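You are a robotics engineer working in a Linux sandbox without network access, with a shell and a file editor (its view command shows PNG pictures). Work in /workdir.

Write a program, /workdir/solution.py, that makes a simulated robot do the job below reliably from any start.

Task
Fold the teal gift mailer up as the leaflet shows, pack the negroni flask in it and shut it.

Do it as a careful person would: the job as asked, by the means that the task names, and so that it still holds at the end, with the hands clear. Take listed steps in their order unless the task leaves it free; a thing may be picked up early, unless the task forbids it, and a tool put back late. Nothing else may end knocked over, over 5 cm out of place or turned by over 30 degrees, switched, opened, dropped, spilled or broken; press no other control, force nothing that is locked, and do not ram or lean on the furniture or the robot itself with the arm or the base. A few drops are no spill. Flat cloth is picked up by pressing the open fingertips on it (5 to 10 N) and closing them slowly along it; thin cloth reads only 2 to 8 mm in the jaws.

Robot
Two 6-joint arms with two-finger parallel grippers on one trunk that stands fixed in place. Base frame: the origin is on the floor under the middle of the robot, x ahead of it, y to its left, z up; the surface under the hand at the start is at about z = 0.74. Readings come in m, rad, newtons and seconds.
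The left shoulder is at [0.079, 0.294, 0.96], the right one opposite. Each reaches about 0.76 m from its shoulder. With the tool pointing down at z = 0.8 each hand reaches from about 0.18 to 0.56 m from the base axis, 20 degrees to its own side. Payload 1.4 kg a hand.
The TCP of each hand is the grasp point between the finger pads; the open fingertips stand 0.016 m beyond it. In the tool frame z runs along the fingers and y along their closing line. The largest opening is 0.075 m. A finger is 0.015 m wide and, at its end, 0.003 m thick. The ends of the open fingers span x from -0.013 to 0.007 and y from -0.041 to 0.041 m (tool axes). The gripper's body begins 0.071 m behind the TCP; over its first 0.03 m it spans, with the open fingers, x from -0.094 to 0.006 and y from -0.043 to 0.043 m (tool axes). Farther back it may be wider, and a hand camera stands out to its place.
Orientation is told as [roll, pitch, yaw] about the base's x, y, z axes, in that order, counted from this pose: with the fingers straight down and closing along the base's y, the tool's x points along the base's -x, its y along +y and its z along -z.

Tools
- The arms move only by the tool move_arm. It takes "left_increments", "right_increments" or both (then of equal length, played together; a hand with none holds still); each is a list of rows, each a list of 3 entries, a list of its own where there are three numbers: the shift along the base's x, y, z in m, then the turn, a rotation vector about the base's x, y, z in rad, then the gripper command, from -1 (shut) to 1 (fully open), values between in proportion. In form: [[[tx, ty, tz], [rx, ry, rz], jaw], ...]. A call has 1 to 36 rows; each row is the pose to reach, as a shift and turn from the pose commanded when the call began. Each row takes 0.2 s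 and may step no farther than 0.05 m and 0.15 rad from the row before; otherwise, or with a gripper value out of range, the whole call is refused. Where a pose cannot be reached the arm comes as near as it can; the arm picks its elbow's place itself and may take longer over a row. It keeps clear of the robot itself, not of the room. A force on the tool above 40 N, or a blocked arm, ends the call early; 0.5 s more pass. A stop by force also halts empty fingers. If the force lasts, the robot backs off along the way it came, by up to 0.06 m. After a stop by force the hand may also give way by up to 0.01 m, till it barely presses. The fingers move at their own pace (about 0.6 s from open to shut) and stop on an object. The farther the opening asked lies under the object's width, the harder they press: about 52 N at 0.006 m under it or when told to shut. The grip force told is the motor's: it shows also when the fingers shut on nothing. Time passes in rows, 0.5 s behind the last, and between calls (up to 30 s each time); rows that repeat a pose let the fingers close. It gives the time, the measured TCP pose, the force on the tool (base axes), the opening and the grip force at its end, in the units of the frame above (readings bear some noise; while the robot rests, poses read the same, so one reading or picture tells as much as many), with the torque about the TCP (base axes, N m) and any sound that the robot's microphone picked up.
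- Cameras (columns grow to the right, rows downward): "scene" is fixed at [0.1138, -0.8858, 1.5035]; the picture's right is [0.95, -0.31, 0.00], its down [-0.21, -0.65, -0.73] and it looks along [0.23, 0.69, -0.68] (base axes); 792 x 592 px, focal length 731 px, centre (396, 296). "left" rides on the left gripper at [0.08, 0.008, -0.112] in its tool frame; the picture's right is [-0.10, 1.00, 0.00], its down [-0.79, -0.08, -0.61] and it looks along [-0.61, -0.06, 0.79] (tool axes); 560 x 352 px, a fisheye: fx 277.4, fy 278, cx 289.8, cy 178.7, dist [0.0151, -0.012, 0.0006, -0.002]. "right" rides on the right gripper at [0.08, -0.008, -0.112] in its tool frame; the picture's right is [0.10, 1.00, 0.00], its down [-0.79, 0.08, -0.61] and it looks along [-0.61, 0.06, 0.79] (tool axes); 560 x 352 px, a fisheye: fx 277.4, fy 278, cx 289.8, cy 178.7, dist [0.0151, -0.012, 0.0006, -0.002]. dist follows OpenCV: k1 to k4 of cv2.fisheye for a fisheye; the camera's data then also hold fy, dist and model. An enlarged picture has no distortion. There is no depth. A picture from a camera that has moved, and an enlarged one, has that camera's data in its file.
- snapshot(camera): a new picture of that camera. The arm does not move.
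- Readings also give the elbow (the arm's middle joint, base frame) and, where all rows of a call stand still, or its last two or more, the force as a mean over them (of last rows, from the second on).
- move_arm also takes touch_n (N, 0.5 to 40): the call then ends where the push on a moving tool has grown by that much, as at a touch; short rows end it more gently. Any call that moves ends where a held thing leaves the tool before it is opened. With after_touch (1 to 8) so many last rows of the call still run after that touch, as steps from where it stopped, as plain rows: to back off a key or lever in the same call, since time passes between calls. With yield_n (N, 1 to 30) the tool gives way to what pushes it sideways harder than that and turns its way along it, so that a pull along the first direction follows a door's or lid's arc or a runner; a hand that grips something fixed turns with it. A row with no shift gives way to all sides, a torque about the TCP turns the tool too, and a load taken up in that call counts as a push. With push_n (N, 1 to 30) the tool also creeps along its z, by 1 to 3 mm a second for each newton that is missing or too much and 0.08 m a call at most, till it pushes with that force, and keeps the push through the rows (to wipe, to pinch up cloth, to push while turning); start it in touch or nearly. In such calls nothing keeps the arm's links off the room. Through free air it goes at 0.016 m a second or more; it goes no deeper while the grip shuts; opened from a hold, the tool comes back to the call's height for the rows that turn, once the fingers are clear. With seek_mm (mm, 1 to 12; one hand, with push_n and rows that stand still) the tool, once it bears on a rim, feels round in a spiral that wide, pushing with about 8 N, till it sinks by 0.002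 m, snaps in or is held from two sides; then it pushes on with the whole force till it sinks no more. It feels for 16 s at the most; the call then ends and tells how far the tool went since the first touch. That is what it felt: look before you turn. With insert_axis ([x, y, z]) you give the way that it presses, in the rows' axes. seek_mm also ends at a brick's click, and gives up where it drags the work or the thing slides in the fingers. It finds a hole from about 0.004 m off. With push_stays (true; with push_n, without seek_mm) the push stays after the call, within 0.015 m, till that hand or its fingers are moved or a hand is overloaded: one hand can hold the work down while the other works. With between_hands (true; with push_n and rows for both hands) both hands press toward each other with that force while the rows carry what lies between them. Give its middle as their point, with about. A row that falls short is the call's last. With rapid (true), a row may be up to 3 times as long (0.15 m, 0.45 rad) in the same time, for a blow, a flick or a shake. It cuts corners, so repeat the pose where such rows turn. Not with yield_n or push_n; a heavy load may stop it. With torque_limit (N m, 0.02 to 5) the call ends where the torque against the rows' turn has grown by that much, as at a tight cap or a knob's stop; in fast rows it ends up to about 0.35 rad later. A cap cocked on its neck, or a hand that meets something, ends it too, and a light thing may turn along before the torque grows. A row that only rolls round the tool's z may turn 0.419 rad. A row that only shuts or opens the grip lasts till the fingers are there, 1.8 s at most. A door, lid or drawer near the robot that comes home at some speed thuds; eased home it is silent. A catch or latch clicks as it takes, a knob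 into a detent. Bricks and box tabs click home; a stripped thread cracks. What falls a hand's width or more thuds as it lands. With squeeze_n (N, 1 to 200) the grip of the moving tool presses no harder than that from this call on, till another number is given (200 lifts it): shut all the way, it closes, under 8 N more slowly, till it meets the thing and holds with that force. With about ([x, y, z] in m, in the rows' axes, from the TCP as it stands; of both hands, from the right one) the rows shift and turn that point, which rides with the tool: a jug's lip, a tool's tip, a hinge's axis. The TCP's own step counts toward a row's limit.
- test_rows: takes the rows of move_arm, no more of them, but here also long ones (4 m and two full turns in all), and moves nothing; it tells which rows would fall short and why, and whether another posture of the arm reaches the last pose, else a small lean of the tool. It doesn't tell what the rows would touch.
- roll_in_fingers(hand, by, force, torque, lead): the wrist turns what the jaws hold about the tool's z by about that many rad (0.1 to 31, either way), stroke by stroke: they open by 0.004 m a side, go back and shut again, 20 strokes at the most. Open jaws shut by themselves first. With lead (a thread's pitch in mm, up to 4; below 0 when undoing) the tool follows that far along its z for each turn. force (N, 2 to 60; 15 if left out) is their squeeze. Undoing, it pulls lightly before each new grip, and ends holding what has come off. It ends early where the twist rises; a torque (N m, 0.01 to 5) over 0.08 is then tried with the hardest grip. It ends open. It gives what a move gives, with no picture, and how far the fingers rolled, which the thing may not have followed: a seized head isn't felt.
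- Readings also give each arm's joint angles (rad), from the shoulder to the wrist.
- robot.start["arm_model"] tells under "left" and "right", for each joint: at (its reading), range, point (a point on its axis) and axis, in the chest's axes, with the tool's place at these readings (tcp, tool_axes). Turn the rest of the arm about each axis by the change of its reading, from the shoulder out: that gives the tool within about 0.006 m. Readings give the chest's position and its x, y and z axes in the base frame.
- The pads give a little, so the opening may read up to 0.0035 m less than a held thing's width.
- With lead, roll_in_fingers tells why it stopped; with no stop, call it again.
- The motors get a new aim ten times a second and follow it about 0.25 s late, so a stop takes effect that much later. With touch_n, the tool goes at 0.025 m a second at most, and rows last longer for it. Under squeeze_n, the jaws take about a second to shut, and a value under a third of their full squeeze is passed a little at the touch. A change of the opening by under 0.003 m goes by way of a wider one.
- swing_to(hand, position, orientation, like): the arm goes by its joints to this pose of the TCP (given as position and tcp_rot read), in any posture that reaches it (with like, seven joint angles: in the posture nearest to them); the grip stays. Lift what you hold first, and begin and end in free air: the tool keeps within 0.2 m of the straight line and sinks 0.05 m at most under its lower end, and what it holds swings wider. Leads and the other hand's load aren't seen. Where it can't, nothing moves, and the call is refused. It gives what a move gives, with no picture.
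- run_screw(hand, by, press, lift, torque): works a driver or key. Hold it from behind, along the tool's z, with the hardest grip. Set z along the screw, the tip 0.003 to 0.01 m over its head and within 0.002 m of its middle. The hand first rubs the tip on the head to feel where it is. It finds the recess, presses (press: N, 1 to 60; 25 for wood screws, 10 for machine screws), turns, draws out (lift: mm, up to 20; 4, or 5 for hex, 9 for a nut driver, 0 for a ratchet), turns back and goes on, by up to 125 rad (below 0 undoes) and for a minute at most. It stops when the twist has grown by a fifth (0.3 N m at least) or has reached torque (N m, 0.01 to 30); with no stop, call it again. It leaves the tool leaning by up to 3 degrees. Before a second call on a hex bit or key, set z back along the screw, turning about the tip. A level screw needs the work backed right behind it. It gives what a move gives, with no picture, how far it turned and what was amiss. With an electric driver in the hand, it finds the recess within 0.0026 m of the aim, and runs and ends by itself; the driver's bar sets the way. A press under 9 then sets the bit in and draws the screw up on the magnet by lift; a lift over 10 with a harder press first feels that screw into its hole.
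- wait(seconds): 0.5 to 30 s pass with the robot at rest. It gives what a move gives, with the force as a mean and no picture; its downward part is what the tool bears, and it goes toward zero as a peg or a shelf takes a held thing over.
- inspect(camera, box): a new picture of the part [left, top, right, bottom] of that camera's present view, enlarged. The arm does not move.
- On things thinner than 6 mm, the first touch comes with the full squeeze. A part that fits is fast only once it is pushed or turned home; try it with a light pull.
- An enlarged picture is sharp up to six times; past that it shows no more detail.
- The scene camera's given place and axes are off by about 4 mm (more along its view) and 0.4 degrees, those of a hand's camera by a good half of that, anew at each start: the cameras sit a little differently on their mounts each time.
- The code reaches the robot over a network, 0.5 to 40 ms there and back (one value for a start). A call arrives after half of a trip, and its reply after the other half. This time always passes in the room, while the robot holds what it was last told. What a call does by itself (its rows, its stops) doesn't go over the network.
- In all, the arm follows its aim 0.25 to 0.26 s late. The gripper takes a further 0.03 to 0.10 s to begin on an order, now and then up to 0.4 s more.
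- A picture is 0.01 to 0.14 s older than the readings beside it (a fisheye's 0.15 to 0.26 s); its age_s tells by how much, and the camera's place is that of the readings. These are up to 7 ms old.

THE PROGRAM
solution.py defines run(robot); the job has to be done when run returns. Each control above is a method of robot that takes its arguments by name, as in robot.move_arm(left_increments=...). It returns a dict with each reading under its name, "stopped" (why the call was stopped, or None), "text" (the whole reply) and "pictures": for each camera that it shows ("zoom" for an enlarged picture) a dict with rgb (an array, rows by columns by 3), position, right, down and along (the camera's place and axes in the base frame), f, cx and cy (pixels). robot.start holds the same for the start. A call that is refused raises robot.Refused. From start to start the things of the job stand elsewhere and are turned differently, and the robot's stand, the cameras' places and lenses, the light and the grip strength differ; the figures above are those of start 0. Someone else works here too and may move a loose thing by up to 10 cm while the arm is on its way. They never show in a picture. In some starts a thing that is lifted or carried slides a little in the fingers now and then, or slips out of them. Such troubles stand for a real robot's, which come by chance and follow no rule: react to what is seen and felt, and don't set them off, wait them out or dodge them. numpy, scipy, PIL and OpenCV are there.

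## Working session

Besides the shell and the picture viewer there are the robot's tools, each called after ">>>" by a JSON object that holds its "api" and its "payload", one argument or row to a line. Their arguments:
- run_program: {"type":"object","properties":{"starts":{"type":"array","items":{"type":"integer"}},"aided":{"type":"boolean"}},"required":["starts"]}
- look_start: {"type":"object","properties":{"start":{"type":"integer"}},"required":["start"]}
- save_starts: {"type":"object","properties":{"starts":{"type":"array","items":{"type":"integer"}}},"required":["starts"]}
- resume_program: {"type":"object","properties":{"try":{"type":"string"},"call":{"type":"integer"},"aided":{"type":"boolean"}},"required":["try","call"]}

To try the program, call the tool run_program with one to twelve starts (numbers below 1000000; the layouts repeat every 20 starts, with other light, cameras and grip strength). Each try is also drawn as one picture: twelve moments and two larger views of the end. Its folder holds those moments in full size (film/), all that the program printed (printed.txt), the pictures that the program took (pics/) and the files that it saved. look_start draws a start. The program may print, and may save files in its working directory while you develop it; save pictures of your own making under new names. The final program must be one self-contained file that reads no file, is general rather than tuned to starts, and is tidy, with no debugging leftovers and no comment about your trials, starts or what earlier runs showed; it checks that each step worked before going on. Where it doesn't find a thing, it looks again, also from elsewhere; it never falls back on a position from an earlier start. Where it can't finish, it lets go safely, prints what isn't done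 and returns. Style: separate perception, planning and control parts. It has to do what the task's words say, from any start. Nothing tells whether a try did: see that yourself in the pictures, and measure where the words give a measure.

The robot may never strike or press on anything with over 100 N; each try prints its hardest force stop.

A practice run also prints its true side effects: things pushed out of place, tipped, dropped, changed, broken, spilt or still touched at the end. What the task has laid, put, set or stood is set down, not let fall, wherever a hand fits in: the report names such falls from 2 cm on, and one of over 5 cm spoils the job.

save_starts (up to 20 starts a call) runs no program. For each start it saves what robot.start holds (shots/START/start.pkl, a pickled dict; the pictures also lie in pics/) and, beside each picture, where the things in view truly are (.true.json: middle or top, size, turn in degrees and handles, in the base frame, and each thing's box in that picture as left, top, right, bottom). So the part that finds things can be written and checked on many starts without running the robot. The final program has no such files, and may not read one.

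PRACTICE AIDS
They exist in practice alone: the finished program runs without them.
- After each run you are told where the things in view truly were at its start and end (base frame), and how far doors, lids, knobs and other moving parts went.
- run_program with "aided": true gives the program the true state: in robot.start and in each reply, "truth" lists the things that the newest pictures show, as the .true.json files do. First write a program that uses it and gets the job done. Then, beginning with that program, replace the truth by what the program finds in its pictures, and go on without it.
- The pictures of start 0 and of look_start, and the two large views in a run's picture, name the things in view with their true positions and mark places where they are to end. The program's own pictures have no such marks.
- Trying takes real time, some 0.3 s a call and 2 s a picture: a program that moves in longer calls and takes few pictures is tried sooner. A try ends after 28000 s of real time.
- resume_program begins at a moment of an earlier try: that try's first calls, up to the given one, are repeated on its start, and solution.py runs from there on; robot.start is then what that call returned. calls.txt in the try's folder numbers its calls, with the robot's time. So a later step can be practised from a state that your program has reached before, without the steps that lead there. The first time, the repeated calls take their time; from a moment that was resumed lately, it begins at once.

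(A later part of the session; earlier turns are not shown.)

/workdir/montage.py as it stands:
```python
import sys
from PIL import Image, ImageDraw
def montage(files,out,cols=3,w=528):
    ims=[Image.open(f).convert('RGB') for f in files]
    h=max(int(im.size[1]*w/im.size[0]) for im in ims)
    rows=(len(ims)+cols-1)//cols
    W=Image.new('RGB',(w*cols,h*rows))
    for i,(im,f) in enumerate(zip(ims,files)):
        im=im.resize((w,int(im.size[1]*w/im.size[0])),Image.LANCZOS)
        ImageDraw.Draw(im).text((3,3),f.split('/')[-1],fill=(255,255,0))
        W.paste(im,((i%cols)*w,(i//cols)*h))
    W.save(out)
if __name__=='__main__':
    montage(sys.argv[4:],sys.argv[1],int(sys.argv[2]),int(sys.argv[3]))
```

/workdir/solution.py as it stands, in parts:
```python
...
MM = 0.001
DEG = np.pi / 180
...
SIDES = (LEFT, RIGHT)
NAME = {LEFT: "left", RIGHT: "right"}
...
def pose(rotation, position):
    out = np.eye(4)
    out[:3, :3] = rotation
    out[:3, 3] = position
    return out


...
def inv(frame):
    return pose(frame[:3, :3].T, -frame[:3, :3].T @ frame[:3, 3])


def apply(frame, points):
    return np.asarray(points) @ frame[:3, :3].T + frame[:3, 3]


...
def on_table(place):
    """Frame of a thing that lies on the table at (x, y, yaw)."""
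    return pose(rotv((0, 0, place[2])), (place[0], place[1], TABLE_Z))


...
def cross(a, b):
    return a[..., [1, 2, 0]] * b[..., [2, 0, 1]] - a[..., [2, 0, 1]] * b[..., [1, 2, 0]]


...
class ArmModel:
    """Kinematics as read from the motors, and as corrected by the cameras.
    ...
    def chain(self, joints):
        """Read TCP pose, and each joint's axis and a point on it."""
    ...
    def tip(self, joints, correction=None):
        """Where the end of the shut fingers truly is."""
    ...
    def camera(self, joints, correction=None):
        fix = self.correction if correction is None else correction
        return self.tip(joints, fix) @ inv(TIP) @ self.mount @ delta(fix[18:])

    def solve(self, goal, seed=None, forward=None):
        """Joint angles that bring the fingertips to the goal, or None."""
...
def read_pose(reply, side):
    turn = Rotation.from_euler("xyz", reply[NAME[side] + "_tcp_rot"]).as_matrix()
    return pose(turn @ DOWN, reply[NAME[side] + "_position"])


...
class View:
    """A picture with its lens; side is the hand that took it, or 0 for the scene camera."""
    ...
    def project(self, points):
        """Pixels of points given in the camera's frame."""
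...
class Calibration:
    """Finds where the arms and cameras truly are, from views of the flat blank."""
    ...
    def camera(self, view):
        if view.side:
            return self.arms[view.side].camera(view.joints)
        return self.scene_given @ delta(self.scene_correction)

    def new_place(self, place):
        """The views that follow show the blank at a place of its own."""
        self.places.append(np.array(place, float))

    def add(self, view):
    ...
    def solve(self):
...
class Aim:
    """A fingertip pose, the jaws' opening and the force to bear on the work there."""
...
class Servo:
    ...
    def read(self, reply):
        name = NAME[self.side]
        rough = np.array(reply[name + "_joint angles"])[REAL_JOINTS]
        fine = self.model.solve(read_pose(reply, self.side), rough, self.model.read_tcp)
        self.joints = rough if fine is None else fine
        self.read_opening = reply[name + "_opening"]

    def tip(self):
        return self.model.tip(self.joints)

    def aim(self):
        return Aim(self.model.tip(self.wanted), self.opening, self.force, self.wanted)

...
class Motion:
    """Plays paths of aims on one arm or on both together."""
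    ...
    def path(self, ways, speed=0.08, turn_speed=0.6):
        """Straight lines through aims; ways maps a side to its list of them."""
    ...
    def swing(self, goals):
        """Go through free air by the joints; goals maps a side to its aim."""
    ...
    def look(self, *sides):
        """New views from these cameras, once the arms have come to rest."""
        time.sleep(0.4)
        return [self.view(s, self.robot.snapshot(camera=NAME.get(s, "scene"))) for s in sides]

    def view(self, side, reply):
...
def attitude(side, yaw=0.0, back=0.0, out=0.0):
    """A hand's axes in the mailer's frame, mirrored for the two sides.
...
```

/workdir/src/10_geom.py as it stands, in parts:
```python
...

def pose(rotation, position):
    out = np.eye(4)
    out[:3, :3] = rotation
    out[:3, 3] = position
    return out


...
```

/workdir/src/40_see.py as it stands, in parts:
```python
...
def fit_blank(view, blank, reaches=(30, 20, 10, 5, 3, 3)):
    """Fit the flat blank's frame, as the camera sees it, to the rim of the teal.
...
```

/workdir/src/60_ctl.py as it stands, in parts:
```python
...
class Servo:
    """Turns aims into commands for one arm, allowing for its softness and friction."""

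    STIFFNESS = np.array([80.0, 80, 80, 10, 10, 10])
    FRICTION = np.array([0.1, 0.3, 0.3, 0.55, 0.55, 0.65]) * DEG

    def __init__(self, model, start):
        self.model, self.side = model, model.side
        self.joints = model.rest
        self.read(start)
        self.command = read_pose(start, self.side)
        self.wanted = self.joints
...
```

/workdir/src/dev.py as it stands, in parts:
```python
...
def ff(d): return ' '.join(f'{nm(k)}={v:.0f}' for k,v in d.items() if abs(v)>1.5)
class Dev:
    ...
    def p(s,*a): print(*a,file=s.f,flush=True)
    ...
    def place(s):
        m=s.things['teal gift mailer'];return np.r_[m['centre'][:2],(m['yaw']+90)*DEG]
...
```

```bash
cd /workdir && cat >> src/dev.py <<'E'
class _P(pickle.Pickler):
    def persistent_id(s,o): return o.__name__ if isinstance(o,type) and globals().get(o.__name__) is o else ('DEV' if isinstance(o,Dev) else None)
def save_state(D,obj):
    _P(open(f'state_{D.n}.pkl','wb')).dump((obj,D.n,D.folds,D.things));D.p('== checkpoint',D.n)
def load_state(D,path):
    class U(pickle.Unpickler):
        def persistent_load(s,n): return D if n=='DEV' else globals()[n]
    import io,base64,zlib
    obj,D.n,D.folds,D.things=U(io.BytesIO(zlib.decompress(base64.b64decode(path))) if len(path)>300 else open(path,'rb')).load();return obj
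STATE=None
E
cat > src/x.py <<'E'
def A(s,u,v,z,yaw=0,back=0,out=0,f=(0,0,0),o=0): return Aim(B@pose(attitude(s,yaw,back,out),np.array([u,s*v,z])*MM),o*MM,B[:3,:3]@(np.array(f)*[1,s,1]))
def rep(tag,ss=SIDES):
    x=''
    for s in ss:
        v=M.servos[s];x+=f" | {NAME[s][0]} {(inv(B)@v.tip())[:3,3]/MM} e{B[:3,:3].T@(v.tip()-v.aim().tip)[:3,3]/MM}"
        D.log.append((tag,s,v.sent,v.joints,v.wanted,v.sliding,M.reply[NAME[s]+'_wrist_force'],M.reply[NAME[s]+'_torque']))
    m=D.things['teal gift mailer'];D.p(' '.join(f"{D.n} {tag} {x} | {ff(D.fresh)} {m['centre']} {m['yaw']}".split()))
def zoom(u=0,v=0,w=130,z=40):
    v0=View(dict(LENS,rgb=np.zeros((1,1,3))),0);x,y=v0.project(apply(inv(C.camera(v0))@B,[[u*MM,v*MM,z*MM]]))[0]
    D.inspect(camera='scene',box=[max(x-w,0),max(y-w*.75,0),min(x+w,792),min(y+w*.75,592)])
def keep(): save_state(D,(arms,C,M.servos,B,LENS))
def run(robot):
    global D,M,C,B,arms,LENS
    D=robot=Dev(robot)
    try:
        if STATE:
            M=Motion.__new__(Motion);M.robot=D;M.reply=D.start
            arms,C,M.servos,B,LENS=load_state(D,STATE)
        else:
            LENS={k:v for k,v in robot.start['pictures']['scene'].items() if k!='rgb'}
            arms={s:ArmModel(robot.start,s) for s in SIDES};M=Motion(robot,arms);C=Calibration(arms,robot.start['pictures']['scene'])
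            C.new_place(D.place());B=on_table(D.place())
            for s in (0,1,-1): C.add(M.view(s,robot.start))
            C.solve()
            for a in [(90,110,150,0,0,10),(40,110,120,70,0,20),(-20,115,130,130,-10,15),(60,80,80,20,15,35),(80,90,90,-40,0,10),(20,115,90,40,-25,10)]:
                M.swing({s:A(s,*a) for s in SIDES})
                [C.add(v) for v in M.look(1,-1)];sc=C.solve()
            D.p(np.array(sc),C.places[-1]*1000,D.place()*1000)
            B=on_table(C.places[-1]);keep()
        experiment()
    except Failed: traceback.print_exc(limit=-4)
    pickle.dump(D.log,open('log.pkl','wb'))
E
cat > build.sh <<'E'
#!/bin/bash
# build.sh [-s run call] files...
cd /workdir; S=""
if [ "$1" = -s ]; then S=$(ls runs/$2*/state_$3.pkl); echo $S; shift 3; fi
cat src/[0-9]*.py src/dev.py "$@" > solution.py
[ -n "$S" ] && python3 -c "import base64,zlib;print('STATE=%r'%base64.b64encode(zlib.compress(open('$S','rb').read())).decode())" >> solution.py
python3 -m py_compile solution.py
E
cat > src/e3.py <<'E'
def experiment():
        M.swing({1:A(1,10,55,25,0,0,20),-1:A(-1,-122,50,20,90,-30,10)});rep('above')
        M.path({1:[A(1,10,55,2.6,0,0,20),A(1,10,55,2.6,0,0,20,f=(0,0,-12))],-1:[A(-1,-120,50,1,90,-30,10),A(-1,-120,50,1,90,-30,10,f=(0,0,-1))]},0.04);rep('down');zoom(-60,0);keep()
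        def arc(t,r,f=0,lift=0): return A(-1,-54-r*np.cos(t*DEG)-3,50,1.3+r*np.sin(t*DEG),90,-30,10,f=(f*np.cos(t*DEG),0,-f*np.sin(t*DEG)+lift))
        M.path({-1:[arc(0,55,0,-1),arc(0,55,4,-1)]},0.03);rep('press');zoom(-90,-20,60,0)
        M.path({-1:[arc(10,55,4),arc(20,55,3)]},0.03);rep('20');zoom(-90,-20,60,0)
        M.path({-1:[arc(25,45),arc(45,42)]},0.04);rep('45')
        last=45
        for top in (60,90,110,130):
            M.path({-1:[arc(t,42) for t in np.linspace(last,top,5)]},0.05);rep(f'to {top}',[-1])
            if top==130: zoom(-60,0)
            last=max(top-70,12)
            M.path({-1:[arc(t,42) for t in np.linspace(top,last,5)]},0.05);rep(f'back {last}',[-1])
        D.wait(seconds=5);rep('wait');zoom(-60,0);M.look(1,-1);keep()
E
cat > show.sh <<'E'
#!/bin/bash
cd /workdir; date; R=$(ls -d runs/* | tail -1); cat $R/dev.txt; python3 montage.py pics/m.png ${1:-3} ${2:-480} $(ls $R/pics/*${4:-zoom}.png | tail -${3:-12})
E
chmod +x show.sh; ./build.sh src/x.py src/e3.py
```

```text
(no output)
```

>>> {"api": "run_program", "payload": {
  "starts": [0],
  "aided": true
}}

```text
start 0: the program ran to its end; ended at 24 s after 19 calls; force stops 0; side effects: none; picture: runs/007_start0/film.png
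truly, at the start (base frame, m): teal gift mailer middle [0.29, -0.026, 0.741], turned -94.0 degrees; negroni flask middle [0.45, 0.341, 0.753], turned 97.0 degrees; teal gift mailer inside top [0.294, -0.026, 0.743], turned -94.0 degrees; teal gift mailer left inner wall middle [0.303, 0.156, 0.741], turned to 0.0 degrees (shut 90.0, open 0.0); teal gift mailer left wall top middle [0.301, 0.126, 0.741], turned to 0.0 degrees (shut 90.0, open 0.0); teal gift mailer left outer wall middle [0.299, 0.095, 0.741], turned to -0.0 degrees (shut 90.0, open 0.0); teal gift mailer left back ear middle [0.378, 0.082, 0.741], turned to 0.0 degrees (shut 90.0, open 0.0); teal gift mailer right outer wall middle [0.282, -0.146, 0.741], turned to -0.0 degrees (shut 90.0, open 0.0); teal gift mailer right front ear middle [0.203, -0.133, 0.741], turned to -0.0 degrees (shut 90.0, open 0.0); teal gift mailer front wall middle [0.209, -0.02, 0.741], turned to 0.0 degrees (shut 90.0, open 0.0); teal gift mailer left front ear middle [0.218, 0.093, 0.741], turned to -0.0 degrees (shut 90.0, open 0.0); teal gift mailer right wall top middle [0.28, -0.177, 0.741], turned to 0.0 degrees (shut 90.0, open 0.0); teal gift mailer left lid wing middle [0.459, 0.065, 0.741], turned to 0.0 degrees (shut 90.0, open 0.0); teal gift mailer right back ear middle [0.363, -0.144, 0.741], turned to 0.0 degrees (shut 90.0, open 0.0); teal gift mailer back wall middle [0.372, -0.031, 0.741], turned to -0.0 degrees (shut 90.0, open 0.0); teal gift mailer right inner wall middle [0.278, -0.207, 0.741], turned to 0.0 degrees (shut 90.0, open 0.0)
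truly, at the end (base frame, m): teal gift mailer middle [0.29, -0.026, 0.741], turned -94.0 degrees; negroni flask middle [0.45, 0.341, 0.753], turned 97.0 degrees; teal gift mailer inside top [0.294, -0.026, 0.743], turned -94.0 degrees; teal gift mailer left outer wall middle [0.299, 0.095, 0.741], turned to -0.0 degrees (shut 90.0, open 0.0); teal gift mailer right front ear middle [0.203, -0.133, 0.741], turned to -0.0 degrees (shut 90.0, open 0.0); teal gift mailer right outer wall middle [0.282, -0.146, 0.741], turned to -0.0 degrees (shut 90.0, open 0.0); teal gift mailer left wall top middle [0.301, 0.126, 0.741], turned to 0.0 degrees (shut 90.0, open 0.0); teal gift mailer left back ear middle [0.378, 0.082, 0.741], turned to 0.0 degrees (shut 90.0, open 0.0); teal gift mailer front wall middle [0.209, -0.02, 0.741], turned to 0.0 degrees (shut 90.0, open 0.0); teal gift mailer right wall top middle [0.28, -0.177, 0.741], turned to 0.0 degrees (shut 90.0, open 0.0); teal gift mailer left front ear middle [0.218, 0.093, 0.741], turned to -0.0 degrees (shut 90.0, open 0.0); teal gift mailer left inner wall middle [0.303, 0.156, 0.741], turned to 0.0 degrees (shut 90.0, open 0.0); teal gift mailer back wall middle [0.372, -0.031, 0.741], turned to -0.0 degrees (shut 90.0, open 0.0); teal gift mailer right inner wall middle [0.278, -0.207, 0.741], turned to 0.0 degrees (shut 90.0, open 0.0); teal gift mailer right back ear middle [0.363, -0.144, 0.741], turned to 0.0 degrees (shut 90.0, open 0.0); teal gift mailer left lid wing middle [0.459, 0.065, 0.741], turned to 0.0 degrees (shut 90.0, open 0.0)
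truly, parts that move: teal gift mailer left inner wall turns from 90 (shut) to 0 (open) degrees: 0 at the start, 0 to 0 on the way, 0 at the end; teal gift mailer left wall top turns from 90 (shut) to 0 (open) degrees: 0 at the start, 0 to 0 on the way, 0 at the end; teal gift mailer left outer wall turns from 90 (shut) to 0 (open) degrees: -0 at the start, -0 to -0 on the way, -0 at the end; teal gift mailer left back ear turns from 90 (shut) to 0 (open) degrees: 0 at the start, 0 to 0 on the way, 0 at the end; teal gift mailer right outer wall turns from 90 (shut) to 0 (open) degrees: -0 at the start, -0 to -0 on the way, -0 at the end; teal gift mailer right front ear turns from 90 (shut) to 0 (open) degrees: -0 at the start, -0 to -0 on the way, -0 at the end; teal gift mailer front wall turns from 90 (shut) to 0 (open) degrees: 0 at the start, 0 to 0 on the way, 0 at the end; teal gift mailer left front ear turns from 90 (shut) to 0 (open) degrees: -0 at the start, -0 to -0 on the way, -0 at the end
Traceback (most recent call last):
  File "solution.py", line 740, in run
    experiment()
    ~~~~~~~~~~^^
  File "solution.py", line 744, in experiment
    M.swing({1:A(1,10,55,25,0,0,20),-1:A(-1,-122,50,20,90,-30,10)});rep('above')
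    ~~~~~~~^^^^^^^^^^^^^^^^^^^^^^^^^^^^^^^^^^^^^^^^^^^^^^^^^^^^^^^^
  File "solution.py", line 642, in swing
    self.play({s: [Aim(None, goal.opening, joints=ends[s] * part + self.servos[s].wanted * (1 - part))
    ~~~~~~~~~^^^^^^^^^^^^^^^^^^^^^^^^^^^^^^^^^^^^^^^^^^^^^^^^^^^^^^^^^^^^^^^^^^^^^^^^^^^^^^^^^^^^^^^^^
  File "solution.py", line 604, in play
    raise Failed("an arm was stopped on its way")
<run_path>.Failed: an arm was stopped on its way
```

```bash
/workdir/show.sh 3 520 7 '*'
```

```text
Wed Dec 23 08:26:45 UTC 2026
[0.  8.2 7.3 2.8 1.7 2.6 2.2 1.1 0.4 4.2 2.9 1.8 2.5 0.7 1.7] [284.1 -25.1 -70.1] [290.  -26.  -69.8]
== checkpoint 18
  !! 19 move_arm ["right hand out of reach, approached as far as the arm can: row 5 (row 5: the arm would meet the robot's body; short by 0.016 m and 0.07 rad)"]
```

View /workdir/pics/m.png

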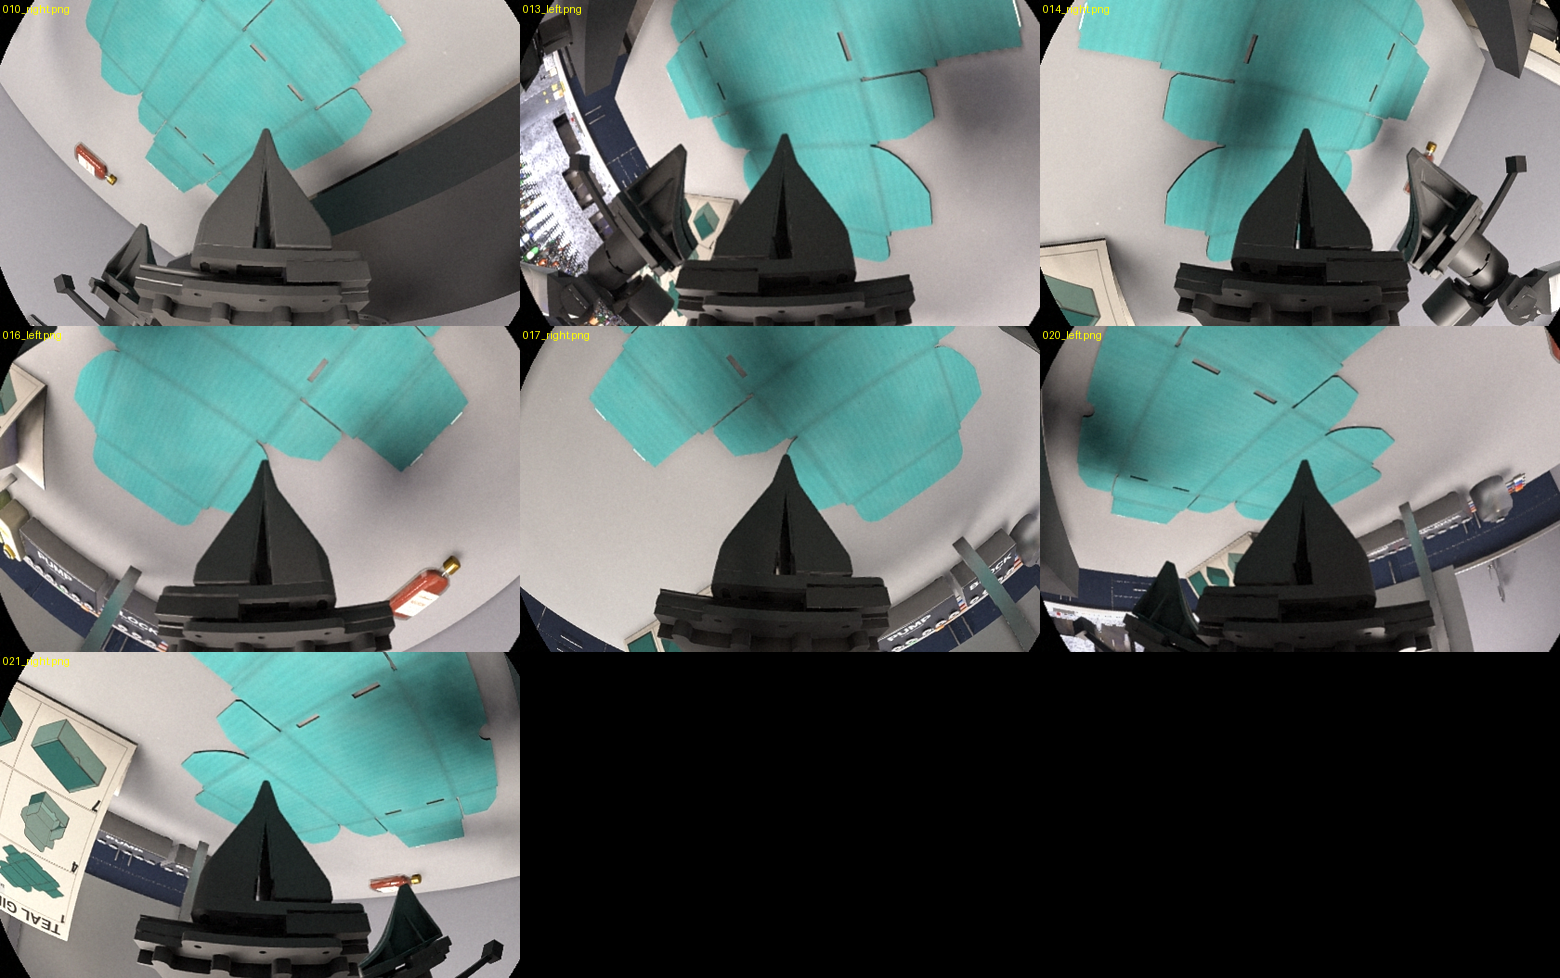

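```bash
cd /workdir && python3 - <<'E'
s=open('src/e3.py').read()
s=s.replace("def experiment():\n","""def experiment():
        global B
        M.swing({s:A(s,10,80,25,0,0,10) for s in SIDES})
        M.path({s:[A(s,10,80,2.6,0,0,10),A(s,10,80,2.6,0,0,10,f=(0,0,-3))] for s in SIDES},0.04);rep('pressed')
        B=on_table([0.36,0,0])
        M.path({s:[A(s,10,80,2.6,0,0,10,f=(0,0,-3))] for s in SIDES},0.05);rep('dragged')
        M.path({s:[A(s,10,80,2.6,0,0,10),A(s,10,80,20,0,0,10),A(s,60,100,80,20,0,10)] for s in SIDES},0.08)
        C.new_place([0.36,0,0]);D.p([C.add(v) for v in M.look(1,-1,0)],np.array(C.solve()),C.places[-1]*1000);B=on_table(C.places[-1]);keep()
""")
open('src/e3.py','w').write(s)
import json,numpy as np
j=json.load(open('start0/pics/000_scene.json'))
for p,z in(((303,457),.893),((303,489),.853),((53,521),.893)):
    d=np.array(j['along'])+np.array(j['right'])*(p[0]-396)/731+np.array(j['down'])*(p[1]-296)/731;print(j['position']+d*(z-j['position'][2])/d[2])
E
./build.sh -s 007 18 src/x.py src/e3.py
```

```text
[ 0.15720481 -0.46039481  0.893     ]
[ 0.15141143 -0.47012388  0.853     ]
[-0.07661024 -0.45662209  0.893     ]
runs/007_start0/state_18.pkl
```

>>> {"api": "resume_program", "payload": {
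  "try": "007_start0",
  "call": 18,
  "aided": true
}}

```text
start 0: the program ran to its end; ended at 34 s after 8 calls; force stops 0; side effects: none; picture: runs/008_start0/film.png
truly, at the start (base frame, m): teal gift mailer middle [0.29, -0.026, 0.741], turned -94.0 degrees; negroni flask middle [0.45, 0.341, 0.753], turned 97.0 degrees; teal gift mailer inside top [0.294, -0.026, 0.743], turned -94.0 degrees; teal gift mailer left inner wall middle [0.303, 0.156, 0.741], turned to 0.0 degrees (shut 90.0, open 0.0); teal gift mailer left wall top middle [0.301, 0.126, 0.741], turned to 0.0 degrees (shut 90.0, open 0.0); teal gift mailer left outer wall middle [0.299, 0.095, 0.741], turned to -0.0 degrees (shut 90.0, open 0.0); teal gift mailer left back ear middle [0.378, 0.082, 0.741], turned to 0.0 degrees (shut 90.0, open 0.0); teal gift mailer right outer wall middle [0.282, -0.146, 0.741], turned to -0.0 degrees (shut 90.0, open 0.0); teal gift mailer right front ear middle [0.203, -0.133, 0.741], turned to -0.0 degrees (shut 90.0, open 0.0); teal gift mailer front wall middle [0.209, -0.02, 0.741], turned to 0.0 degrees (shut 90.0, open 0.0); teal gift mailer left front ear middle [0.218, 0.093, 0.741], turned to -0.0 degrees (shut 90.0, open 0.0); teal gift mailer right wall top middle [0.28, -0.177, 0.741], turned to 0.0 degrees (shut 90.0, open 0.0); teal gift mailer left lid wing middle [0.459, 0.065, 0.741], turned to 0.0 degrees (shut 90.0, open 0.0); teal gift mailer right back ear middle [0.363, -0.144, 0.741], turned to 0.0 degrees (shut 90.0, open 0.0); teal gift mailer back wall middle [0.372, -0.031, 0.741], turned to -0.0 degrees (shut 90.0, open 0.0); teal gift mailer right inner wall middle [0.278, -0.207, 0.741], turned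 to 0.0 degrees (shut 90.0, open 0.0)
truly, at the end (base frame, m): teal gift mailer middle [0.339, -0.006, 0.742], turned -91.0 degrees; negroni flask middle [0.45, 0.341, 0.753], turned 97.0 degrees; teal gift mailer inside top [0.343, -0.007, 0.743], turned -91.0 degrees; teal gift mailer front wall middle [0.258, -0.005, 0.742], turned to 0.1 degrees (shut 90.0, open 0.0); teal gift mailer left outer wall middle [0.341, 0.115, 0.742], turned to 0.0 degrees (shut 90.0, open 0.0); teal gift mailer right front ear middle [0.258, -0.119, 0.742], turned to 0.0 degrees (shut 90.0, open 0.0); teal gift mailer left back ear middle [0.421, 0.106, 0.742], turned to 0.1 degrees (shut 90.0, open 0.0); teal gift mailer left wall top middle [0.341, 0.145, 0.742], turned to 0.0 degrees (shut 90.0, open 0.0); teal gift mailer back wall middle [0.421, -0.007, 0.742], turned to 0.0 degrees (shut 90.0, open 0.0); teal gift mailer left front ear middle [0.261, 0.108, 0.742], turned to 0.0 degrees (shut 90.0, open 0.0); teal gift mailer left inner wall middle [0.342, 0.176, 0.742], turned to 0.0 degrees (shut 90.0, open 0.0); teal gift mailer right outer wall middle [0.338, -0.127, 0.742], turned to 0.0 degrees (shut 90.0, open 0.0); teal gift mailer right wall top middle [0.338, -0.158, 0.742], turned to -0.0 degrees (shut 90.0, open 0.0); teal gift mailer left lid wing middle [0.503, 0.094, 0.742], turned to 0.1 degrees (shut 90.0, open 0.0); teal gift mailer lid middle [0.501, -0.008, 0.742], turned to -0.0 degrees (shut 90.0, open 0.0); teal gift mailer right inner wall middle [0.337, -0.189, 0.742], turned to -0.0 degrees (shut 90.0, open 0.0)
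truly, parts that move: teal gift mailer left inner wall turns from 90 (shut) to 0 (open) degrees: 0 at the start, 0 to 0 on the way, 0 at the end; teal gift mailer left wall top turns from 90 (shut) to 0 (open) degrees: 0 at the start, 0 to 0 on the way, 0 at the end; teal gift mailer left outer wall turns from 90 (shut) to 0 (open) degrees: -0 at the start, -0 to -0 on the way, 0 at the end; teal gift mailer left back ear turns from 90 (shut) to 0 (open) degrees: 0 at the start, 0 to 0.1 on the way, 0.1 at the end; teal gift mailer right outer wall turns from 90 (shut) to 0 (open) degrees: -0 at the start, -0 to -0 on the way, 0 at the end; teal gift mailer right front ear turns from 90 (shut) to 0 (open) degrees: -0 at the start, -0 to -0 on the way, 0 at the end; teal gift mailer front wall turns from 90 (shut) to 0 (open) degrees: 0 at the start, 0 to 0.1 on the way, 0.1 at the end; teal gift mailer left front ear turns from 90 (shut) to 0 (open) degrees: -0 at the start, -0 to -0 on the way, 0 at the end
Traceback (most recent call last):
  File "solution.py", line 740, in run
    experiment()
    ~~~~~~~~~~^^
  File "solution.py", line 751, in experiment
    M.swing({1:A(1,10,55,25,0,0,20),-1:A(-1,-122,50,20,90,-30,10)});rep('above')
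    ~~~~~~~^^^^^^^^^^^^^^^^^^^^^^^^^^^^^^^^^^^^^^^^^^^^^^^^^^^^^^^^
  File "solution.py", line 642, in swing
    self.play({s: [Aim(None, goal.opening, joints=ends[s] * part + self.servos[s].wanted * (1 - part))
    ~~~~~~~~~^^^^^^^^^^^^^^^^^^^^^^^^^^^^^^^^^^^^^^^^^^^^^^^^^^^^^^^^^^^^^^^^^^^^^^^^^^^^^^^^^^^^^^^^^
  File "solution.py", line 604, in play
    raise Failed("an arm was stopped on its way")
<run_path>.Failed: an arm was stopped on its way
```

```bash
/workdir/show.sh 3 520 6
```

```text
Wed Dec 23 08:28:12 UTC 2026
20 pressed | l [ 5.1 80.8 0.9] e[-4.9 0.8 -1.7] | r [ 6.8 -80.4 1.5] e[-3.2 -0.4 -1.1] | [0.29, -0.026, 0.741] -94.0
21 dragged | l [-1.4 80.1 -0.9] e[-11.4 0.1 -3.5] | r [-18. -88.6 3.2] e[-28. -8.6 0.6] | [0.335, -0.008, 0.742] -91.0
[True, True, True] [0.1 9.  6.7 3.  2.4 2.9 2.9 1.2 0.4 3.4 3.1 2.2 2.8 0.5 1.6 1.6 2.4 0.1] [333.5  -5.9 -13.4]
== checkpoint 25
  !! 26 move_arm ["right hand out of reach, approached as far as the arm can: row 10 (row 10: the arm would meet the robot's body; short by 0.017 m and 0.087 rad)"]ls: cannot access 'runs/008_start0/pics/*zoom.png': No such file or directory
Traceback (most recent call last):
  File "/workdir/montage.py", line 14, in <module>
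    montage(sys.argv[4:],sys.argv[1],int(sys.argv[2]),int(sys.argv[3]))
    ~~~~~~~^^^^^^^^^^^^^^^^^^^^^^^^^^^^^^^^^^^^^^^^^^^^^^^^^^^^^^^^^^^^
  File "/workdir/montage.py", line 5, in montage
    h=max(int(im.size[1]*w/im.size[0]) for im in ims)
ValueError: max() iterable argument is empty
```

```bash
cd /workdir && cat > t2.py <<'E'
from solution import *
st=pickle.load(open('shots/0/start.pkl','rb'));arms={s:ArmModel(st,s) for s in SIDES}
np.set_printoptions(precision=2)
X=[];Y=[]
for tag,s,sent,q,w,sl,F,T in pickle.load(open(sys.argv[1]+'/log.pkl','rb')):
    tcp,ax,pt=arms[s].chain(q);J=np.vstack([cross(ax,tcp[:3,3]-pt).T,ax.T]);tau=-J.T@np.r_[F,T]
    if len(sys.argv)>2: print(tag,s,F,'tau',tau,'dq',(sent-q)/DEG,'K',tau/(sent-q))
    X.append(sent-q);Y.append(tau)
X=np.array(X);Y=np.array(Y);print('K',(X*Y).sum(0)/(X*X).sum(0))
_,log=pickle.load(open('runs/005_start0/log.pkl','rb'));X=[];Y=[]
for l in log[1:]:
    q=arms[-1].solve(read_pose(l['o'],-1),l['Q']['right'],arms[-1].read_tcp)
    if q is None or 'reach' in l['o']['text']: continue
    tcp,ax,pt=arms[-1].chain(q);J=np.vstack([cross(ax,tcp[:3,3]-pt).T,ax.T]);X.append(l['Q']['right']-q);Y.append(-J.T@np.r_[l['o']['right_mean force'],l['o']['right_torque']])
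X=np.array(X);Y=np.array(Y);print([np.polyfit(X[:,i],Y[:,i],1) for i in range(6)])
E
timeout 60 python3 t2.py runs/008_start0 v
```

```text
pressed 1 [-0.4, 2.1, 13.6] tau [ 0.39  4.01  1.56 -0.57  0.48 -0.02] dq [-0.03  0.93  0.12 -0.94  1.44 -0.21] K [-770.54  246.75  747.04   34.85   19.13    5.29]
pressed -1 [-0.1, -3.7, 18.9] tau [ 0.71  4.85  2.13 -0.44  0.53  0.05] dq [-0.08  0.71  0.21 -0.65  0.99  0.5 ] K [-507.27  393.81  569.06   39.05   30.79    6.02]
dragged 1 [-5.1, -0.5, 3.2] tau [-1.24  0.3  -1.11 -1.04  0.56 -0.06] dq [-0.21  0.53 -0.34 -0.89  1.87 -0.73] K [339.94  32.99 185.49  66.71  17.34   4.43]
dragged -1 [-5.2, -2.3, 6.5] tau [-0.4   1.08 -1.17 -1.47  0.41 -0.04] dq [-0.2   0.86 -0.66 -4.55  1.98 -0.64] K [112.42  71.86 102.02  18.53  11.92   3.68]
K [167.14 198.09 168.35  21.23  16.93   4.53]
[array([0.47, 0.1 ]), array([-5.81, -0.1 ]), array([-26.28,  -0.38]), array([ 0.7 , -0.16]), array([ 6.43, -0.05]), array([ 4.6 , -0.09])]
```

```bash
cd /workdir && cat > src/e4.py <<'E'
def experiment():
    global B
    M.swing({s:A(s,10,80,25,0,0,10) for s in SIDES})
    M.path({s:[A(s,10,80,8,0,0,10)] for s in SIDES},0.03)
    for du,dv,z,pic in [(0,0,5,1),(0,0,3,0),(0,0,1,0),(0,0,-1,1),(0,0,-3,0),(0,0,-5,1),(5,0,-5,0),(10,0,-5,1),(0,0,-5,0),(-10,0,-5,1),(0,0,-5,0),(0,-8,-5,0),(0,-16,-5,1),(0,0,-5,0),(0,10,-5,1),(0,0,-5,0),(0,0,-1,0),(0,0,3,0),(0,0,7,0)]:
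        M.path({s:[A(s,10+du,80+dv,z,0,0,10)] for s in SIDES},0.03)
        x=f'{du} {dv} {z}'
        for s in SIDES:
            v=M.servos[s];x+=f" | {(inv(B)@v.tip())[:3,3]/MM} F{M.reply[NAME[s]+'_wrist_force']} dq{np.round((v.sent-v.joints-v.lag[:,1])/DEG*10).astype(int)}"
        if pic:
            v=M.look(1)[0];f=fit_blank(v,inv(C.camera(v))@B)
            if f: x+=f' Ltrue {(inv(f[0])@inv(C.camera(v))@M.servos[1].tip())[:3,3]/MM}'
        D.p(' '.join(x.split()))
    M.path({s:[A(s,10,80,1,0,0,10)] for s in SIDES},0.03)
    B=on_table([0.385,0,0])
    M.path({s:[A(s,10,80,1,0,0,10)] for s in SIDES},0.05);rep('dragged')
    M.path({s:[A(s,0,80,3,0,0,10),A(s,0,80,20,0,0,10),A(s,40,100,80,20,0,10)] for s in SIDES},0.08)
    C.new_place([0.37,0,0]);D.p([C.add(v) for v in M.look(1,-1,0)],np.array(C.solve())[-3:],C.places[-1]*1000);B=on_table(C.places[-1]);keep()
E
./build.sh -s 008 25 src/x.py src/e4.py; tail -3 runs/008_start0/calls.txt
```

```text
runs/008_start0/state_25.pkl
24 30.6 s snapshot
25 30.6 s snapshot
26 33.9 s move_arm
```

>>> {"api": "resume_program", "payload": {
  "try": "008_start0",
  "call": 25,
  "aided": true
}}

```text
start 0: the program ran to its end; ended at 57 s after 34 calls; force stops 0; side effects: none; picture: runs/009_start0/film.png
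truly, at the start (base frame, m): teal gift mailer middle [0.29, -0.026, 0.741], turned -94.0 degrees; negroni flask middle [0.45, 0.341, 0.753], turned 97.0 degrees; teal gift mailer inside top [0.294, -0.026, 0.743], turned -94.0 degrees; teal gift mailer left inner wall middle [0.303, 0.156, 0.741], turned to 0.0 degrees (shut 90.0, open 0.0); teal gift mailer left wall top middle [0.301, 0.126, 0.741], turned to 0.0 degrees (shut 90.0, open 0.0); teal gift mailer left outer wall middle [0.299, 0.095, 0.741], turned to -0.0 degrees (shut 90.0, open 0.0); teal gift mailer left back ear middle [0.378, 0.082, 0.741], turned to 0.0 degrees (shut 90.0, open 0.0); teal gift mailer right outer wall middle [0.282, -0.146, 0.741], turned to -0.0 degrees (shut 90.0, open 0.0); teal gift mailer right front ear middle [0.203, -0.133, 0.741], turned to -0.0 degrees (shut 90.0, open 0.0); teal gift mailer front wall middle [0.209, -0.02, 0.741], turned to 0.0 degrees (shut 90.0, open 0.0); teal gift mailer left front ear middle [0.218, 0.093, 0.741], turned to -0.0 degrees (shut 90.0, open 0.0); teal gift mailer right wall top middle [0.28, -0.177, 0.741], turned to 0.0 degrees (shut 90.0, open 0.0); teal gift mailer left lid wing middle [0.459, 0.065, 0.741], turned to 0.0 degrees (shut 90.0, open 0.0); teal gift mailer right back ear middle [0.363, -0.144, 0.741], turned to 0.0 degrees (shut 90.0, open 0.0); teal gift mailer back wall middle [0.372, -0.031, 0.741], turned to -0.0 degrees (shut 90.0, open 0.0); teal gift mailer right inner wall middle [0.278, -0.207, 0.741], turned to 0.0 degrees (shut 90.0, open 0.0)
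truly, at the end (base frame, m): teal gift mailer middle [0.372, -0.002, 0.742], turned -90.0 degrees; negroni flask middle [0.45, 0.341, 0.753], turned 97.0 degrees; teal gift mailer inside top [0.376, -0.002, 0.743], turned -90.0 degrees; teal gift mailer right back ear middle [0.451, -0.116, 0.742], turned to 0.1 degrees (shut 90.0, open 0.0); teal gift mailer left back ear middle [0.452, 0.112, 0.742], turned to 0.1 degrees (shut 90.0, open 0.0); teal gift mailer right outer wall middle [0.371, -0.123, 0.742], turned to 0.0 degrees (shut 90.0, open 0.0); teal gift mailer left outer wall middle [0.372, 0.119, 0.742], turned to 0.0 degrees (shut 90.0, open 0.0); teal gift mailer right wall top middle [0.371, -0.153, 0.742], turned to -0.0 degrees (shut 90.0, open 0.0); teal gift mailer left wall top middle [0.373, 0.15, 0.742], turned to 0.0 degrees (shut 90.0, open 0.0); teal gift mailer left inner wall middle [0.373, 0.181, 0.742], turned to 0.0 degrees (shut 90.0, open 0.0); teal gift mailer right inner wall middle [0.371, -0.184, 0.742], turned to -0.0 degrees (shut 90.0, open 0.0); teal gift mailer back wall middle [0.453, -0.002, 0.741], turned to 0.0 degrees (shut 90.0, open 0.0); teal gift mailer left lid wing middle [0.535, 0.099, 0.742], turned to 0.1 degrees (shut 90.0, open 0.0); teal gift mailer right lid wing middle [0.533, -0.104, 0.742], turned to 0.0 degrees (shut 90.0, open 0.0); teal gift mailer right front ear middle [0.291, -0.115, 0.742], turned to 0.0 degrees (shut 90.0, open 0.0); teal gift mailer left front ear middle [0.292, 0.112, 0.742], turned to 0.0 degrees (shut 90.0, open 0.0)
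truly, parts that move: teal gift mailer left inner wall turns from 90 (shut) to 0 (open) degrees: 0 at the start, 0 to 0 on the way, 0 at the end; teal gift mailer left wall top turns from 90 (shut) to 0 (open) degrees: 0 at the start, 0 to 0 on the way, 0 at the end; teal gift mailer left outer wall turns from 90 (shut) to 0 (open) degrees: -0 at the start, -0 to -0 on the way, 0 at the end; teal gift mailer left back ear turns from 90 (shut) to 0 (open) degrees: 0 at the start, 0 to 0.1 on the way, 0.1 at the end; teal gift mailer right outer wall turns from 90 (shut) to 0 (open) degrees: -0 at the start, -0 to -0 on the way, 0 at the end; teal gift mailer right front ear turns from 90 (shut) to 0 (open) degrees: -0 at the start, -0 to -0 on the way, 0 at the end; teal gift mailer front wall turns from 90 (shut) to 0 (open) degrees: 0 at the start, 0 to 0.2 on the way, 0.2 at the end; teal gift mailer left front ear turns from 90 (shut) to 0 (open) degrees: -0 at the start, -0 to -0 on the way, 0 at the end
```

```bash
cd /workdir; cat runs/009*/dev.txt
```

```text
0 0 5 | [11.5 79.1 5.1] F[-3.1, 1.2, 0.5] dq[ 0 4 -3 -2 6 -5] | [ 9.8 -79.7 5.3] F[-0.7, -0.1, 2.3] dq[ 0 3 2 -7 4 -7] Ltrue [10.5 80. 4.3]
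0 0 3 | [10.8 79.8 3.2] F[0.3, 0.1, 1.4] dq[ 0 4 -1 -2 4 2] | [ 9.7 -80.3 3.4] F[2.0, 0.5, 6.0] dq[ 1 5 -2 -3 7 -3]
0 0 1 | [ 9.8 78.8 1.7] F[-0.1, 1.9, 5.8] dq[ 0 5 0 -4 2 4] | [ 9.7 -80.2 3. ] F[-2.1, -2.2, 6.5] dq[ 1 7 -3 -9 7 2]
0 0 -1 | [10.2 79.3 1.2] F[-3.2, 1.5, 10.2] dq[ 0 4 3 -13 8 -7] | [ 9.2 -79.8 2.1] F[-2.8, -2.8, 11.0] dq[ 1 8 -2 -11 7 1] Ltrue [ 9.9 80.6 1.1]
0 0 -3 | [ 9.6 79.5 0.6] F[-0.5, 3.6, 15.3] dq[ 2 8 4 -12 10 -7] | [ 8.8 -79.5 1.8] F[-1.8, -3.3, 12.9] dq[ 0 10 0 -17 8 3]
0 0 -5 | [ 9.3 79.6 -0.1] F[2.4, 3.3, 20.4] dq[ 2 10 3 -14 10 -7] | [ 8.5 -79.7 1. ] F[2.0, -3.1, 21.7] dq[ 2 12 1 -16 12 2] Ltrue [10.1 80.8 1. ]
5 0 -5 | [10.2 79.7 0.3] F[-2.5, 2.4, 16.7] dq[ 0 8 1 -26 15 -8] | [ 9.5 -80.2 1.3] F[-2.4, -3.8, 19.0] dq[ 1 10 0 -27 17 -8]
10 0 -5 | [11.3 79.9 0.6] F[-4.6, 4.1, 14.3] dq[ -2 5 4 -37 16 -9] | [ 10.1 -80.7 1.3] F[-3.2, -3.9, 17.4] dq[ 1 8 1 -37 22 -9] Ltrue [ 9.9 80.5 1.2]
0 0 -5 | [ 9.8 79.2 1. ] F[3.6, 2.0, 13.7] dq[ 2 5 4 -15 11 7] | [ 8.8 -79.5 2.2] F[3.1, -2.9, 14.4] dq[ 1 6 6 -24 9 7]
-10 0 -5 | [ 8.6 78.7 0.8] F[5.1, 2.7, 13.8] dq[ 3 2 13 -9 1 10] | [ 7.1 -78.8 1.5] F[4.4, -4.3, 18.5] dq[ 4 8 4 -4 3 10] Ltrue [10. 80.8 0.9]
0 0 -5 | [ 9.3 79.1 0.9] F[-0.5, 2.2, 14.1] dq[ 0 9 2 -7 0 -8] | [ 8.2 -79.3 1.5] F[-0.1, -3.8, 17.5] dq[ 2 9 3 -11 4 -7]
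0 -8 -5 | [ 8.7 78.4 0.5] F[0.1, 5.9, 16.5] dq[ 4 9 3 -20 -4 9] | [ 7.9 -78.2 1.4] F[1.1, -7.0, 20.2] dq[ 4 11 3 -22 0 10]
0 -16 -5 | [ 8.3 77.4 0.4] F[3.1, 8.8, 21.6] dq[ 6 11 3 -29 -25 15] | [ 7.4 -77.1 1.1] F[1.7, -9.5, 23.4] dq[ 6 13 0 -29 -22 15] Ltrue [10.1 80.9 0.9]
0 0 -5 | [ 9.7 79.1 1. ] F[2.8, 1.5, 10.7] dq[ 2 6 1 -12 2 -8] | [ 8.8 -79.1 2. ] F[2.2, -2.1, 15.9] dq[ 1 5 6 -22 3 -7]
0 10 -5 | [11.2 82.1 1.2] F[2.0, -2.4, 8.9] dq[ 0 5 1 1 23 -13] | [ 9.6 -81.8 2.1] F[1.8, 0.8, 11.9] dq[ -1 5 4 -8 24 -15] Ltrue [ 9.5 81. 1.2]
0 0 -5 | [ 9.4 79.5 0.7] F[-0.7, 3.6, 13.5] dq[ 2 10 -1 -4 11 10] | [ 8.1 -79.2 1.1] F[1.4, -5.3, 19.7] dq[ 2 11 0 -7 13 7]
0 0 -1 | [ 9.7 79.1 1.2] F[1.8, 3.9, 11.8] dq[ 1 4 4 -14 8 6] | [ 9. -79.7 2. ] F[-1.7, -1.7, 10.5] dq[ 2 5 4 -17 11 3]
0 0 3 | [10.4 79. 2.7] F[2.1, -0.6, -0.8] dq[ 1 -4 4 -5 8 0] | [ 9.4 -79.3 3.9] F[2.7, 1.3, 0.3] dq[ 1 -2 2 -8 9 -4]
0 0 7 | [ 9.7 80.1 6.1] F[1.7, -0.5, -0.5] dq[-1 -4 -1 9 3 -3] | [ 9.5 -80.5 7.4] F[-0.1, 0.5, -1.6] dq[ 1 -1 -3 6 5 -7]
55 dragged | l [ 5.5 78.8 2.1] e[-4.5 -1.2 1.1] | r [ 2.5 -79.9 3.7] e[-7.5 0.1 2.7] | [0.372, -0.001, 0.741] -90.0
[True, True, True] [0.8 1.3 0. ] [366.1  -0.9  -6.8]
== checkpoint 59
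```

```bash
cd /workdir && sed -i 's/np.array(\[80.0, 80, 80, 10, 10, 10\])/np.array([250.0, 300, 250, 28, 23, 6])/' src/60_ctl.py && cat > src/e3.py <<'E'
def experiment():
        M.swing({1:A(1,10,55,25,0,0,20),-1:A(-1,-122,50,20,90,-20,10)});rep('above')
        M.path({1:[A(1,10,55,2.6,0,0,20),A(1,10,55,2.6,0,0,20,f=(0,0,-14))],-1:[A(-1,-120,50,1,90,-20,10),A(-1,-120,50,1,90,-20,10,f=(0,0,-1))]},0.04);rep('down');keep()
        def arc(t,r,f=0,lift=0): return A(-1,-54-r*np.cos(t*DEG)-3,50,1.3+r*np.sin(t*DEG),90,-20,10,f=(f*np.cos(t*DEG),0,-f*np.sin(t*DEG)+lift))
        M.path({-1:[arc(0,55,0,-1),arc(0,55,4,-1)]},0.03);rep('press');zoom(-90,-20,60,0)
        M.path({-1:[arc(10,55,4),arc(20,55,3)]},0.03);rep('20');zoom(-90,-20,60,0)
        M.path({-1:[arc(25,45),arc(45,42)]},0.04);rep('45')
        last=45
        for top in (60,90,110,130):
            M.path({-1:[arc(t,42) for t in np.linspace(last,top,5)]},0.05);rep(f'to {top}',[-1])
            if top==130: zoom(-60,0)
            last=max(top-70,12)
            M.path({-1:[arc(t,42) for t in np.linspace(top,last,5)]},0.05);rep(f'back {last}',[-1])
        D.wait(seconds=5);rep('wait');zoom(-60,0);keep()
        def arc(t,r,f=0,lift=0): return A(-1,0,93.2+r*np.cos(t*DEG)+3,1.3+r*np.sin(t*DEG),0,0,30,f=(0,-f*np.cos(t*DEG),-f*np.sin(t*DEG)+lift))
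        M.path({-1:[A(-1,-100,60,90,90,-10,10)]},0.1)
        M.swing({-1:A(-1,0,220,60,0,0,30)})
        M.path({-1:[arc(0,125),arc(0,116.6,0,-1),arc(0,116.6,4,-1)]},0.05);rep('press')
        M.path({-1:[arc(5,116.6,4),arc(10,116.6,3)]},0.03);rep('10');zoom(0,-150,80,0)
        M.path({-1:[arc(12,100),arc(30,100)]},0.05);rep('30')
        M.path({-1:[arc(45,100),arc(60,100)]},0.05);rep('60');zoom(0,-100)
        M.path({-1:[arc(45,100),arc(30,100),arc(10,100),arc(5,130)]},0.08);rep('off');keep()
E
./build.sh -s 009 59 src/x.py src/e3.py
```

```text
runs/009_start0/state_59.pkl
```

>>> {"api": "resume_program", "payload": {
  "try": "009_start0",
  "call": 59,
  "aided": true
}}

```text
start 0: the program ran to its end; ended at 61 s after 2 calls; force stops 0; side effects: none; picture: runs/010_start0/film.png
truly, at the start (base frame, m): teal gift mailer middle [0.29, -0.026, 0.741], turned -94.0 degrees; negroni flask middle [0.45, 0.341, 0.753], turned 97.0 degrees; teal gift mailer inside top [0.294, -0.026, 0.743], turned -94.0 degrees; teal gift mailer left inner wall middle [0.303, 0.156, 0.741], turned to 0.0 degrees (shut 90.0, open 0.0); teal gift mailer left wall top middle [0.301, 0.126, 0.741], turned to 0.0 degrees (shut 90.0, open 0.0); teal gift mailer left outer wall middle [0.299, 0.095, 0.741], turned to -0.0 degrees (shut 90.0, open 0.0); teal gift mailer left back ear middle [0.378, 0.082, 0.741], turned to 0.0 degrees (shut 90.0, open 0.0); teal gift mailer right outer wall middle [0.282, -0.146, 0.741], turned to -0.0 degrees (shut 90.0, open 0.0); teal gift mailer right front ear middle [0.203, -0.133, 0.741], turned to -0.0 degrees (shut 90.0, open 0.0); teal gift mailer front wall middle [0.209, -0.02, 0.741], turned to 0.0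 degrees (shut 90.0, open 0.0); teal gift mailer left front ear middle [0.218, 0.093, 0.741], turned to -0.0 degrees (shut 90.0, open 0.0); teal gift mailer right wall top middle [0.28, -0.177, 0.741], turned to 0.0 degrees (shut 90.0, open 0.0); teal gift mailer left lid wing middle [0.459, 0.065, 0.741], turned to 0.0 degrees (shut 90.0, open 0.0); teal gift mailer right back ear middle [0.363, -0.144, 0.741], turned to 0.0 degrees (shut 90.0, open 0.0); teal gift mailer back wall middle [0.372, -0.031, 0.741], turned to -0.0 degrees (shut 90.0, open 0.0); teal gift mailer right inner wall middle [0.278, -0.207, 0.741], turned to 0.0 degrees (shut 90.0, open 0.0)
truly, at the end (base frame, m): teal gift mailer middle [0.372, -0.002, 0.742], turned -90.0 degrees; negroni flask middle [0.45, 0.341, 0.753], turned 97.0 degrees; teal gift mailer inside top [0.376, -0.002, 0.743], turned -90.0 degrees; teal gift mailer left outer wall middle [0.372, 0.119, 0.742], turned to 0.0 degrees (shut 90.0, open 0.0); teal gift mailer front wall middle [0.29, -0.001, 0.742], turned to 0.2 degrees (shut 90.0, open 0.0); teal gift mailer right front ear middle [0.291, -0.115, 0.742], turned to 0.0 degrees (shut 90.0, open 0.0); teal gift mailer left back ear middle [0.452, 0.112, 0.742], turned to 0.1 degrees (shut 90.0, open 0.0); teal gift mailer left wall top middle [0.373, 0.15, 0.742], turned to 0.0 degrees (shut 90.0, open 0.0); teal gift mailer back wall middle [0.453, -0.002, 0.741], turned to 0.0 degrees (shut 90.0, open 0.0); teal gift mailer left front ear middle [0.292, 0.112, 0.742], turned to 0.0 degrees (shut 90.0, open 0.0); teal gift mailer left inner wall middle [0.373, 0.181, 0.742], turned to 0.0 degrees (shut 90.0, open 0.0); teal gift mailer right outer wall middle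 [0.371, -0.123, 0.742], turned to 0.0 degrees (shut 90.0, open 0.0); teal gift mailer left lid wing middle [0.535, 0.099, 0.742], turned to 0.1 degrees (shut 90.0, open 0.0); teal gift mailer right wall top middle [0.371, -0.153, 0.742], turned to -0.0 degrees (shut 90.0, open 0.0); teal gift mailer lid middle [0.533, -0.002, 0.742], turned to 0.0 degrees (shut 90.0, open 0.0); teal gift mailer right inner wall middle [0.371, -0.184, 0.742], turned to -0.0 degrees (shut 90.0, open 0.0)
truly, parts that move: teal gift mailer left inner wall turns from 90 (shut) to 0 (open) degrees: 0 at the start, 0 to 0 on the way, 0 at the end; teal gift mailer left wall top turns from 90 (shut) to 0 (open) degrees: 0 at the start, 0 to 0 on the way, 0 at the end; teal gift mailer left outer wall turns from 90 (shut) to 0 (open) degrees: -0 at the start, -0 to -0 on the way, 0 at the end; teal gift mailer left back ear turns from 90 (shut) to 0 (open) degrees: 0 at the start, 0 to 0.1 on the way, 0.1 at the end; teal gift mailer right outer wall turns from 90 (shut) to 0 (open) degrees: -0 at the start, -0 to -0 on the way, 0 at the end; teal gift mailer right front ear turns from 90 (shut) to 0 (open) degrees: -0 at the start, -0 to -0 on the way, 0 at the end; teal gift mailer front wall turns from 90 (shut) to 0 (open) degrees: 0 at the start, 0 to 0.2 on the way, 0.2 at the end; teal gift mailer left front ear turns from 90 (shut) to 0 (open) degrees: -0 at the start, -0 to -0 on the way, 0 at the end
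Traceback (most recent call last):
  File "solution.py", line 740, in run
    experiment()
    ~~~~~~~~~~^^
  File "solution.py", line 745, in experiment
    M.path({1:[A(1,10,55,2.6,0,0,20),A(1,10,55,2.6,0,0,20,f=(0,0,-14))],-1:[A(-1,-120,50,1,90,-20,10),A(-1,-120,50,1,90,-20,10,f=(0,0,-1))]},0.04);rep('down');keep()
    ~~~~~~^^^^^^^^^^^^^^^^^^^^^^^^^^^^^^^^^^^^^^^^^^^^^^^^^^^^^^^^^^^^^^^^^^^^^^^^^^^^^^^^^^^^^^^^^^^^^^^^^^^^^^^^^^^^^^^^^^^^^^^^^^^^^^^^^^^^^^^^
  File "solution.py", line 628, in path
    self.play(rows)
    ~~~~~~~~~^^^^^^
  File "solution.py", line 604, in play
    raise Failed("an arm was stopped on its way")
<run_path>.Failed: an arm was stopped on its way
```

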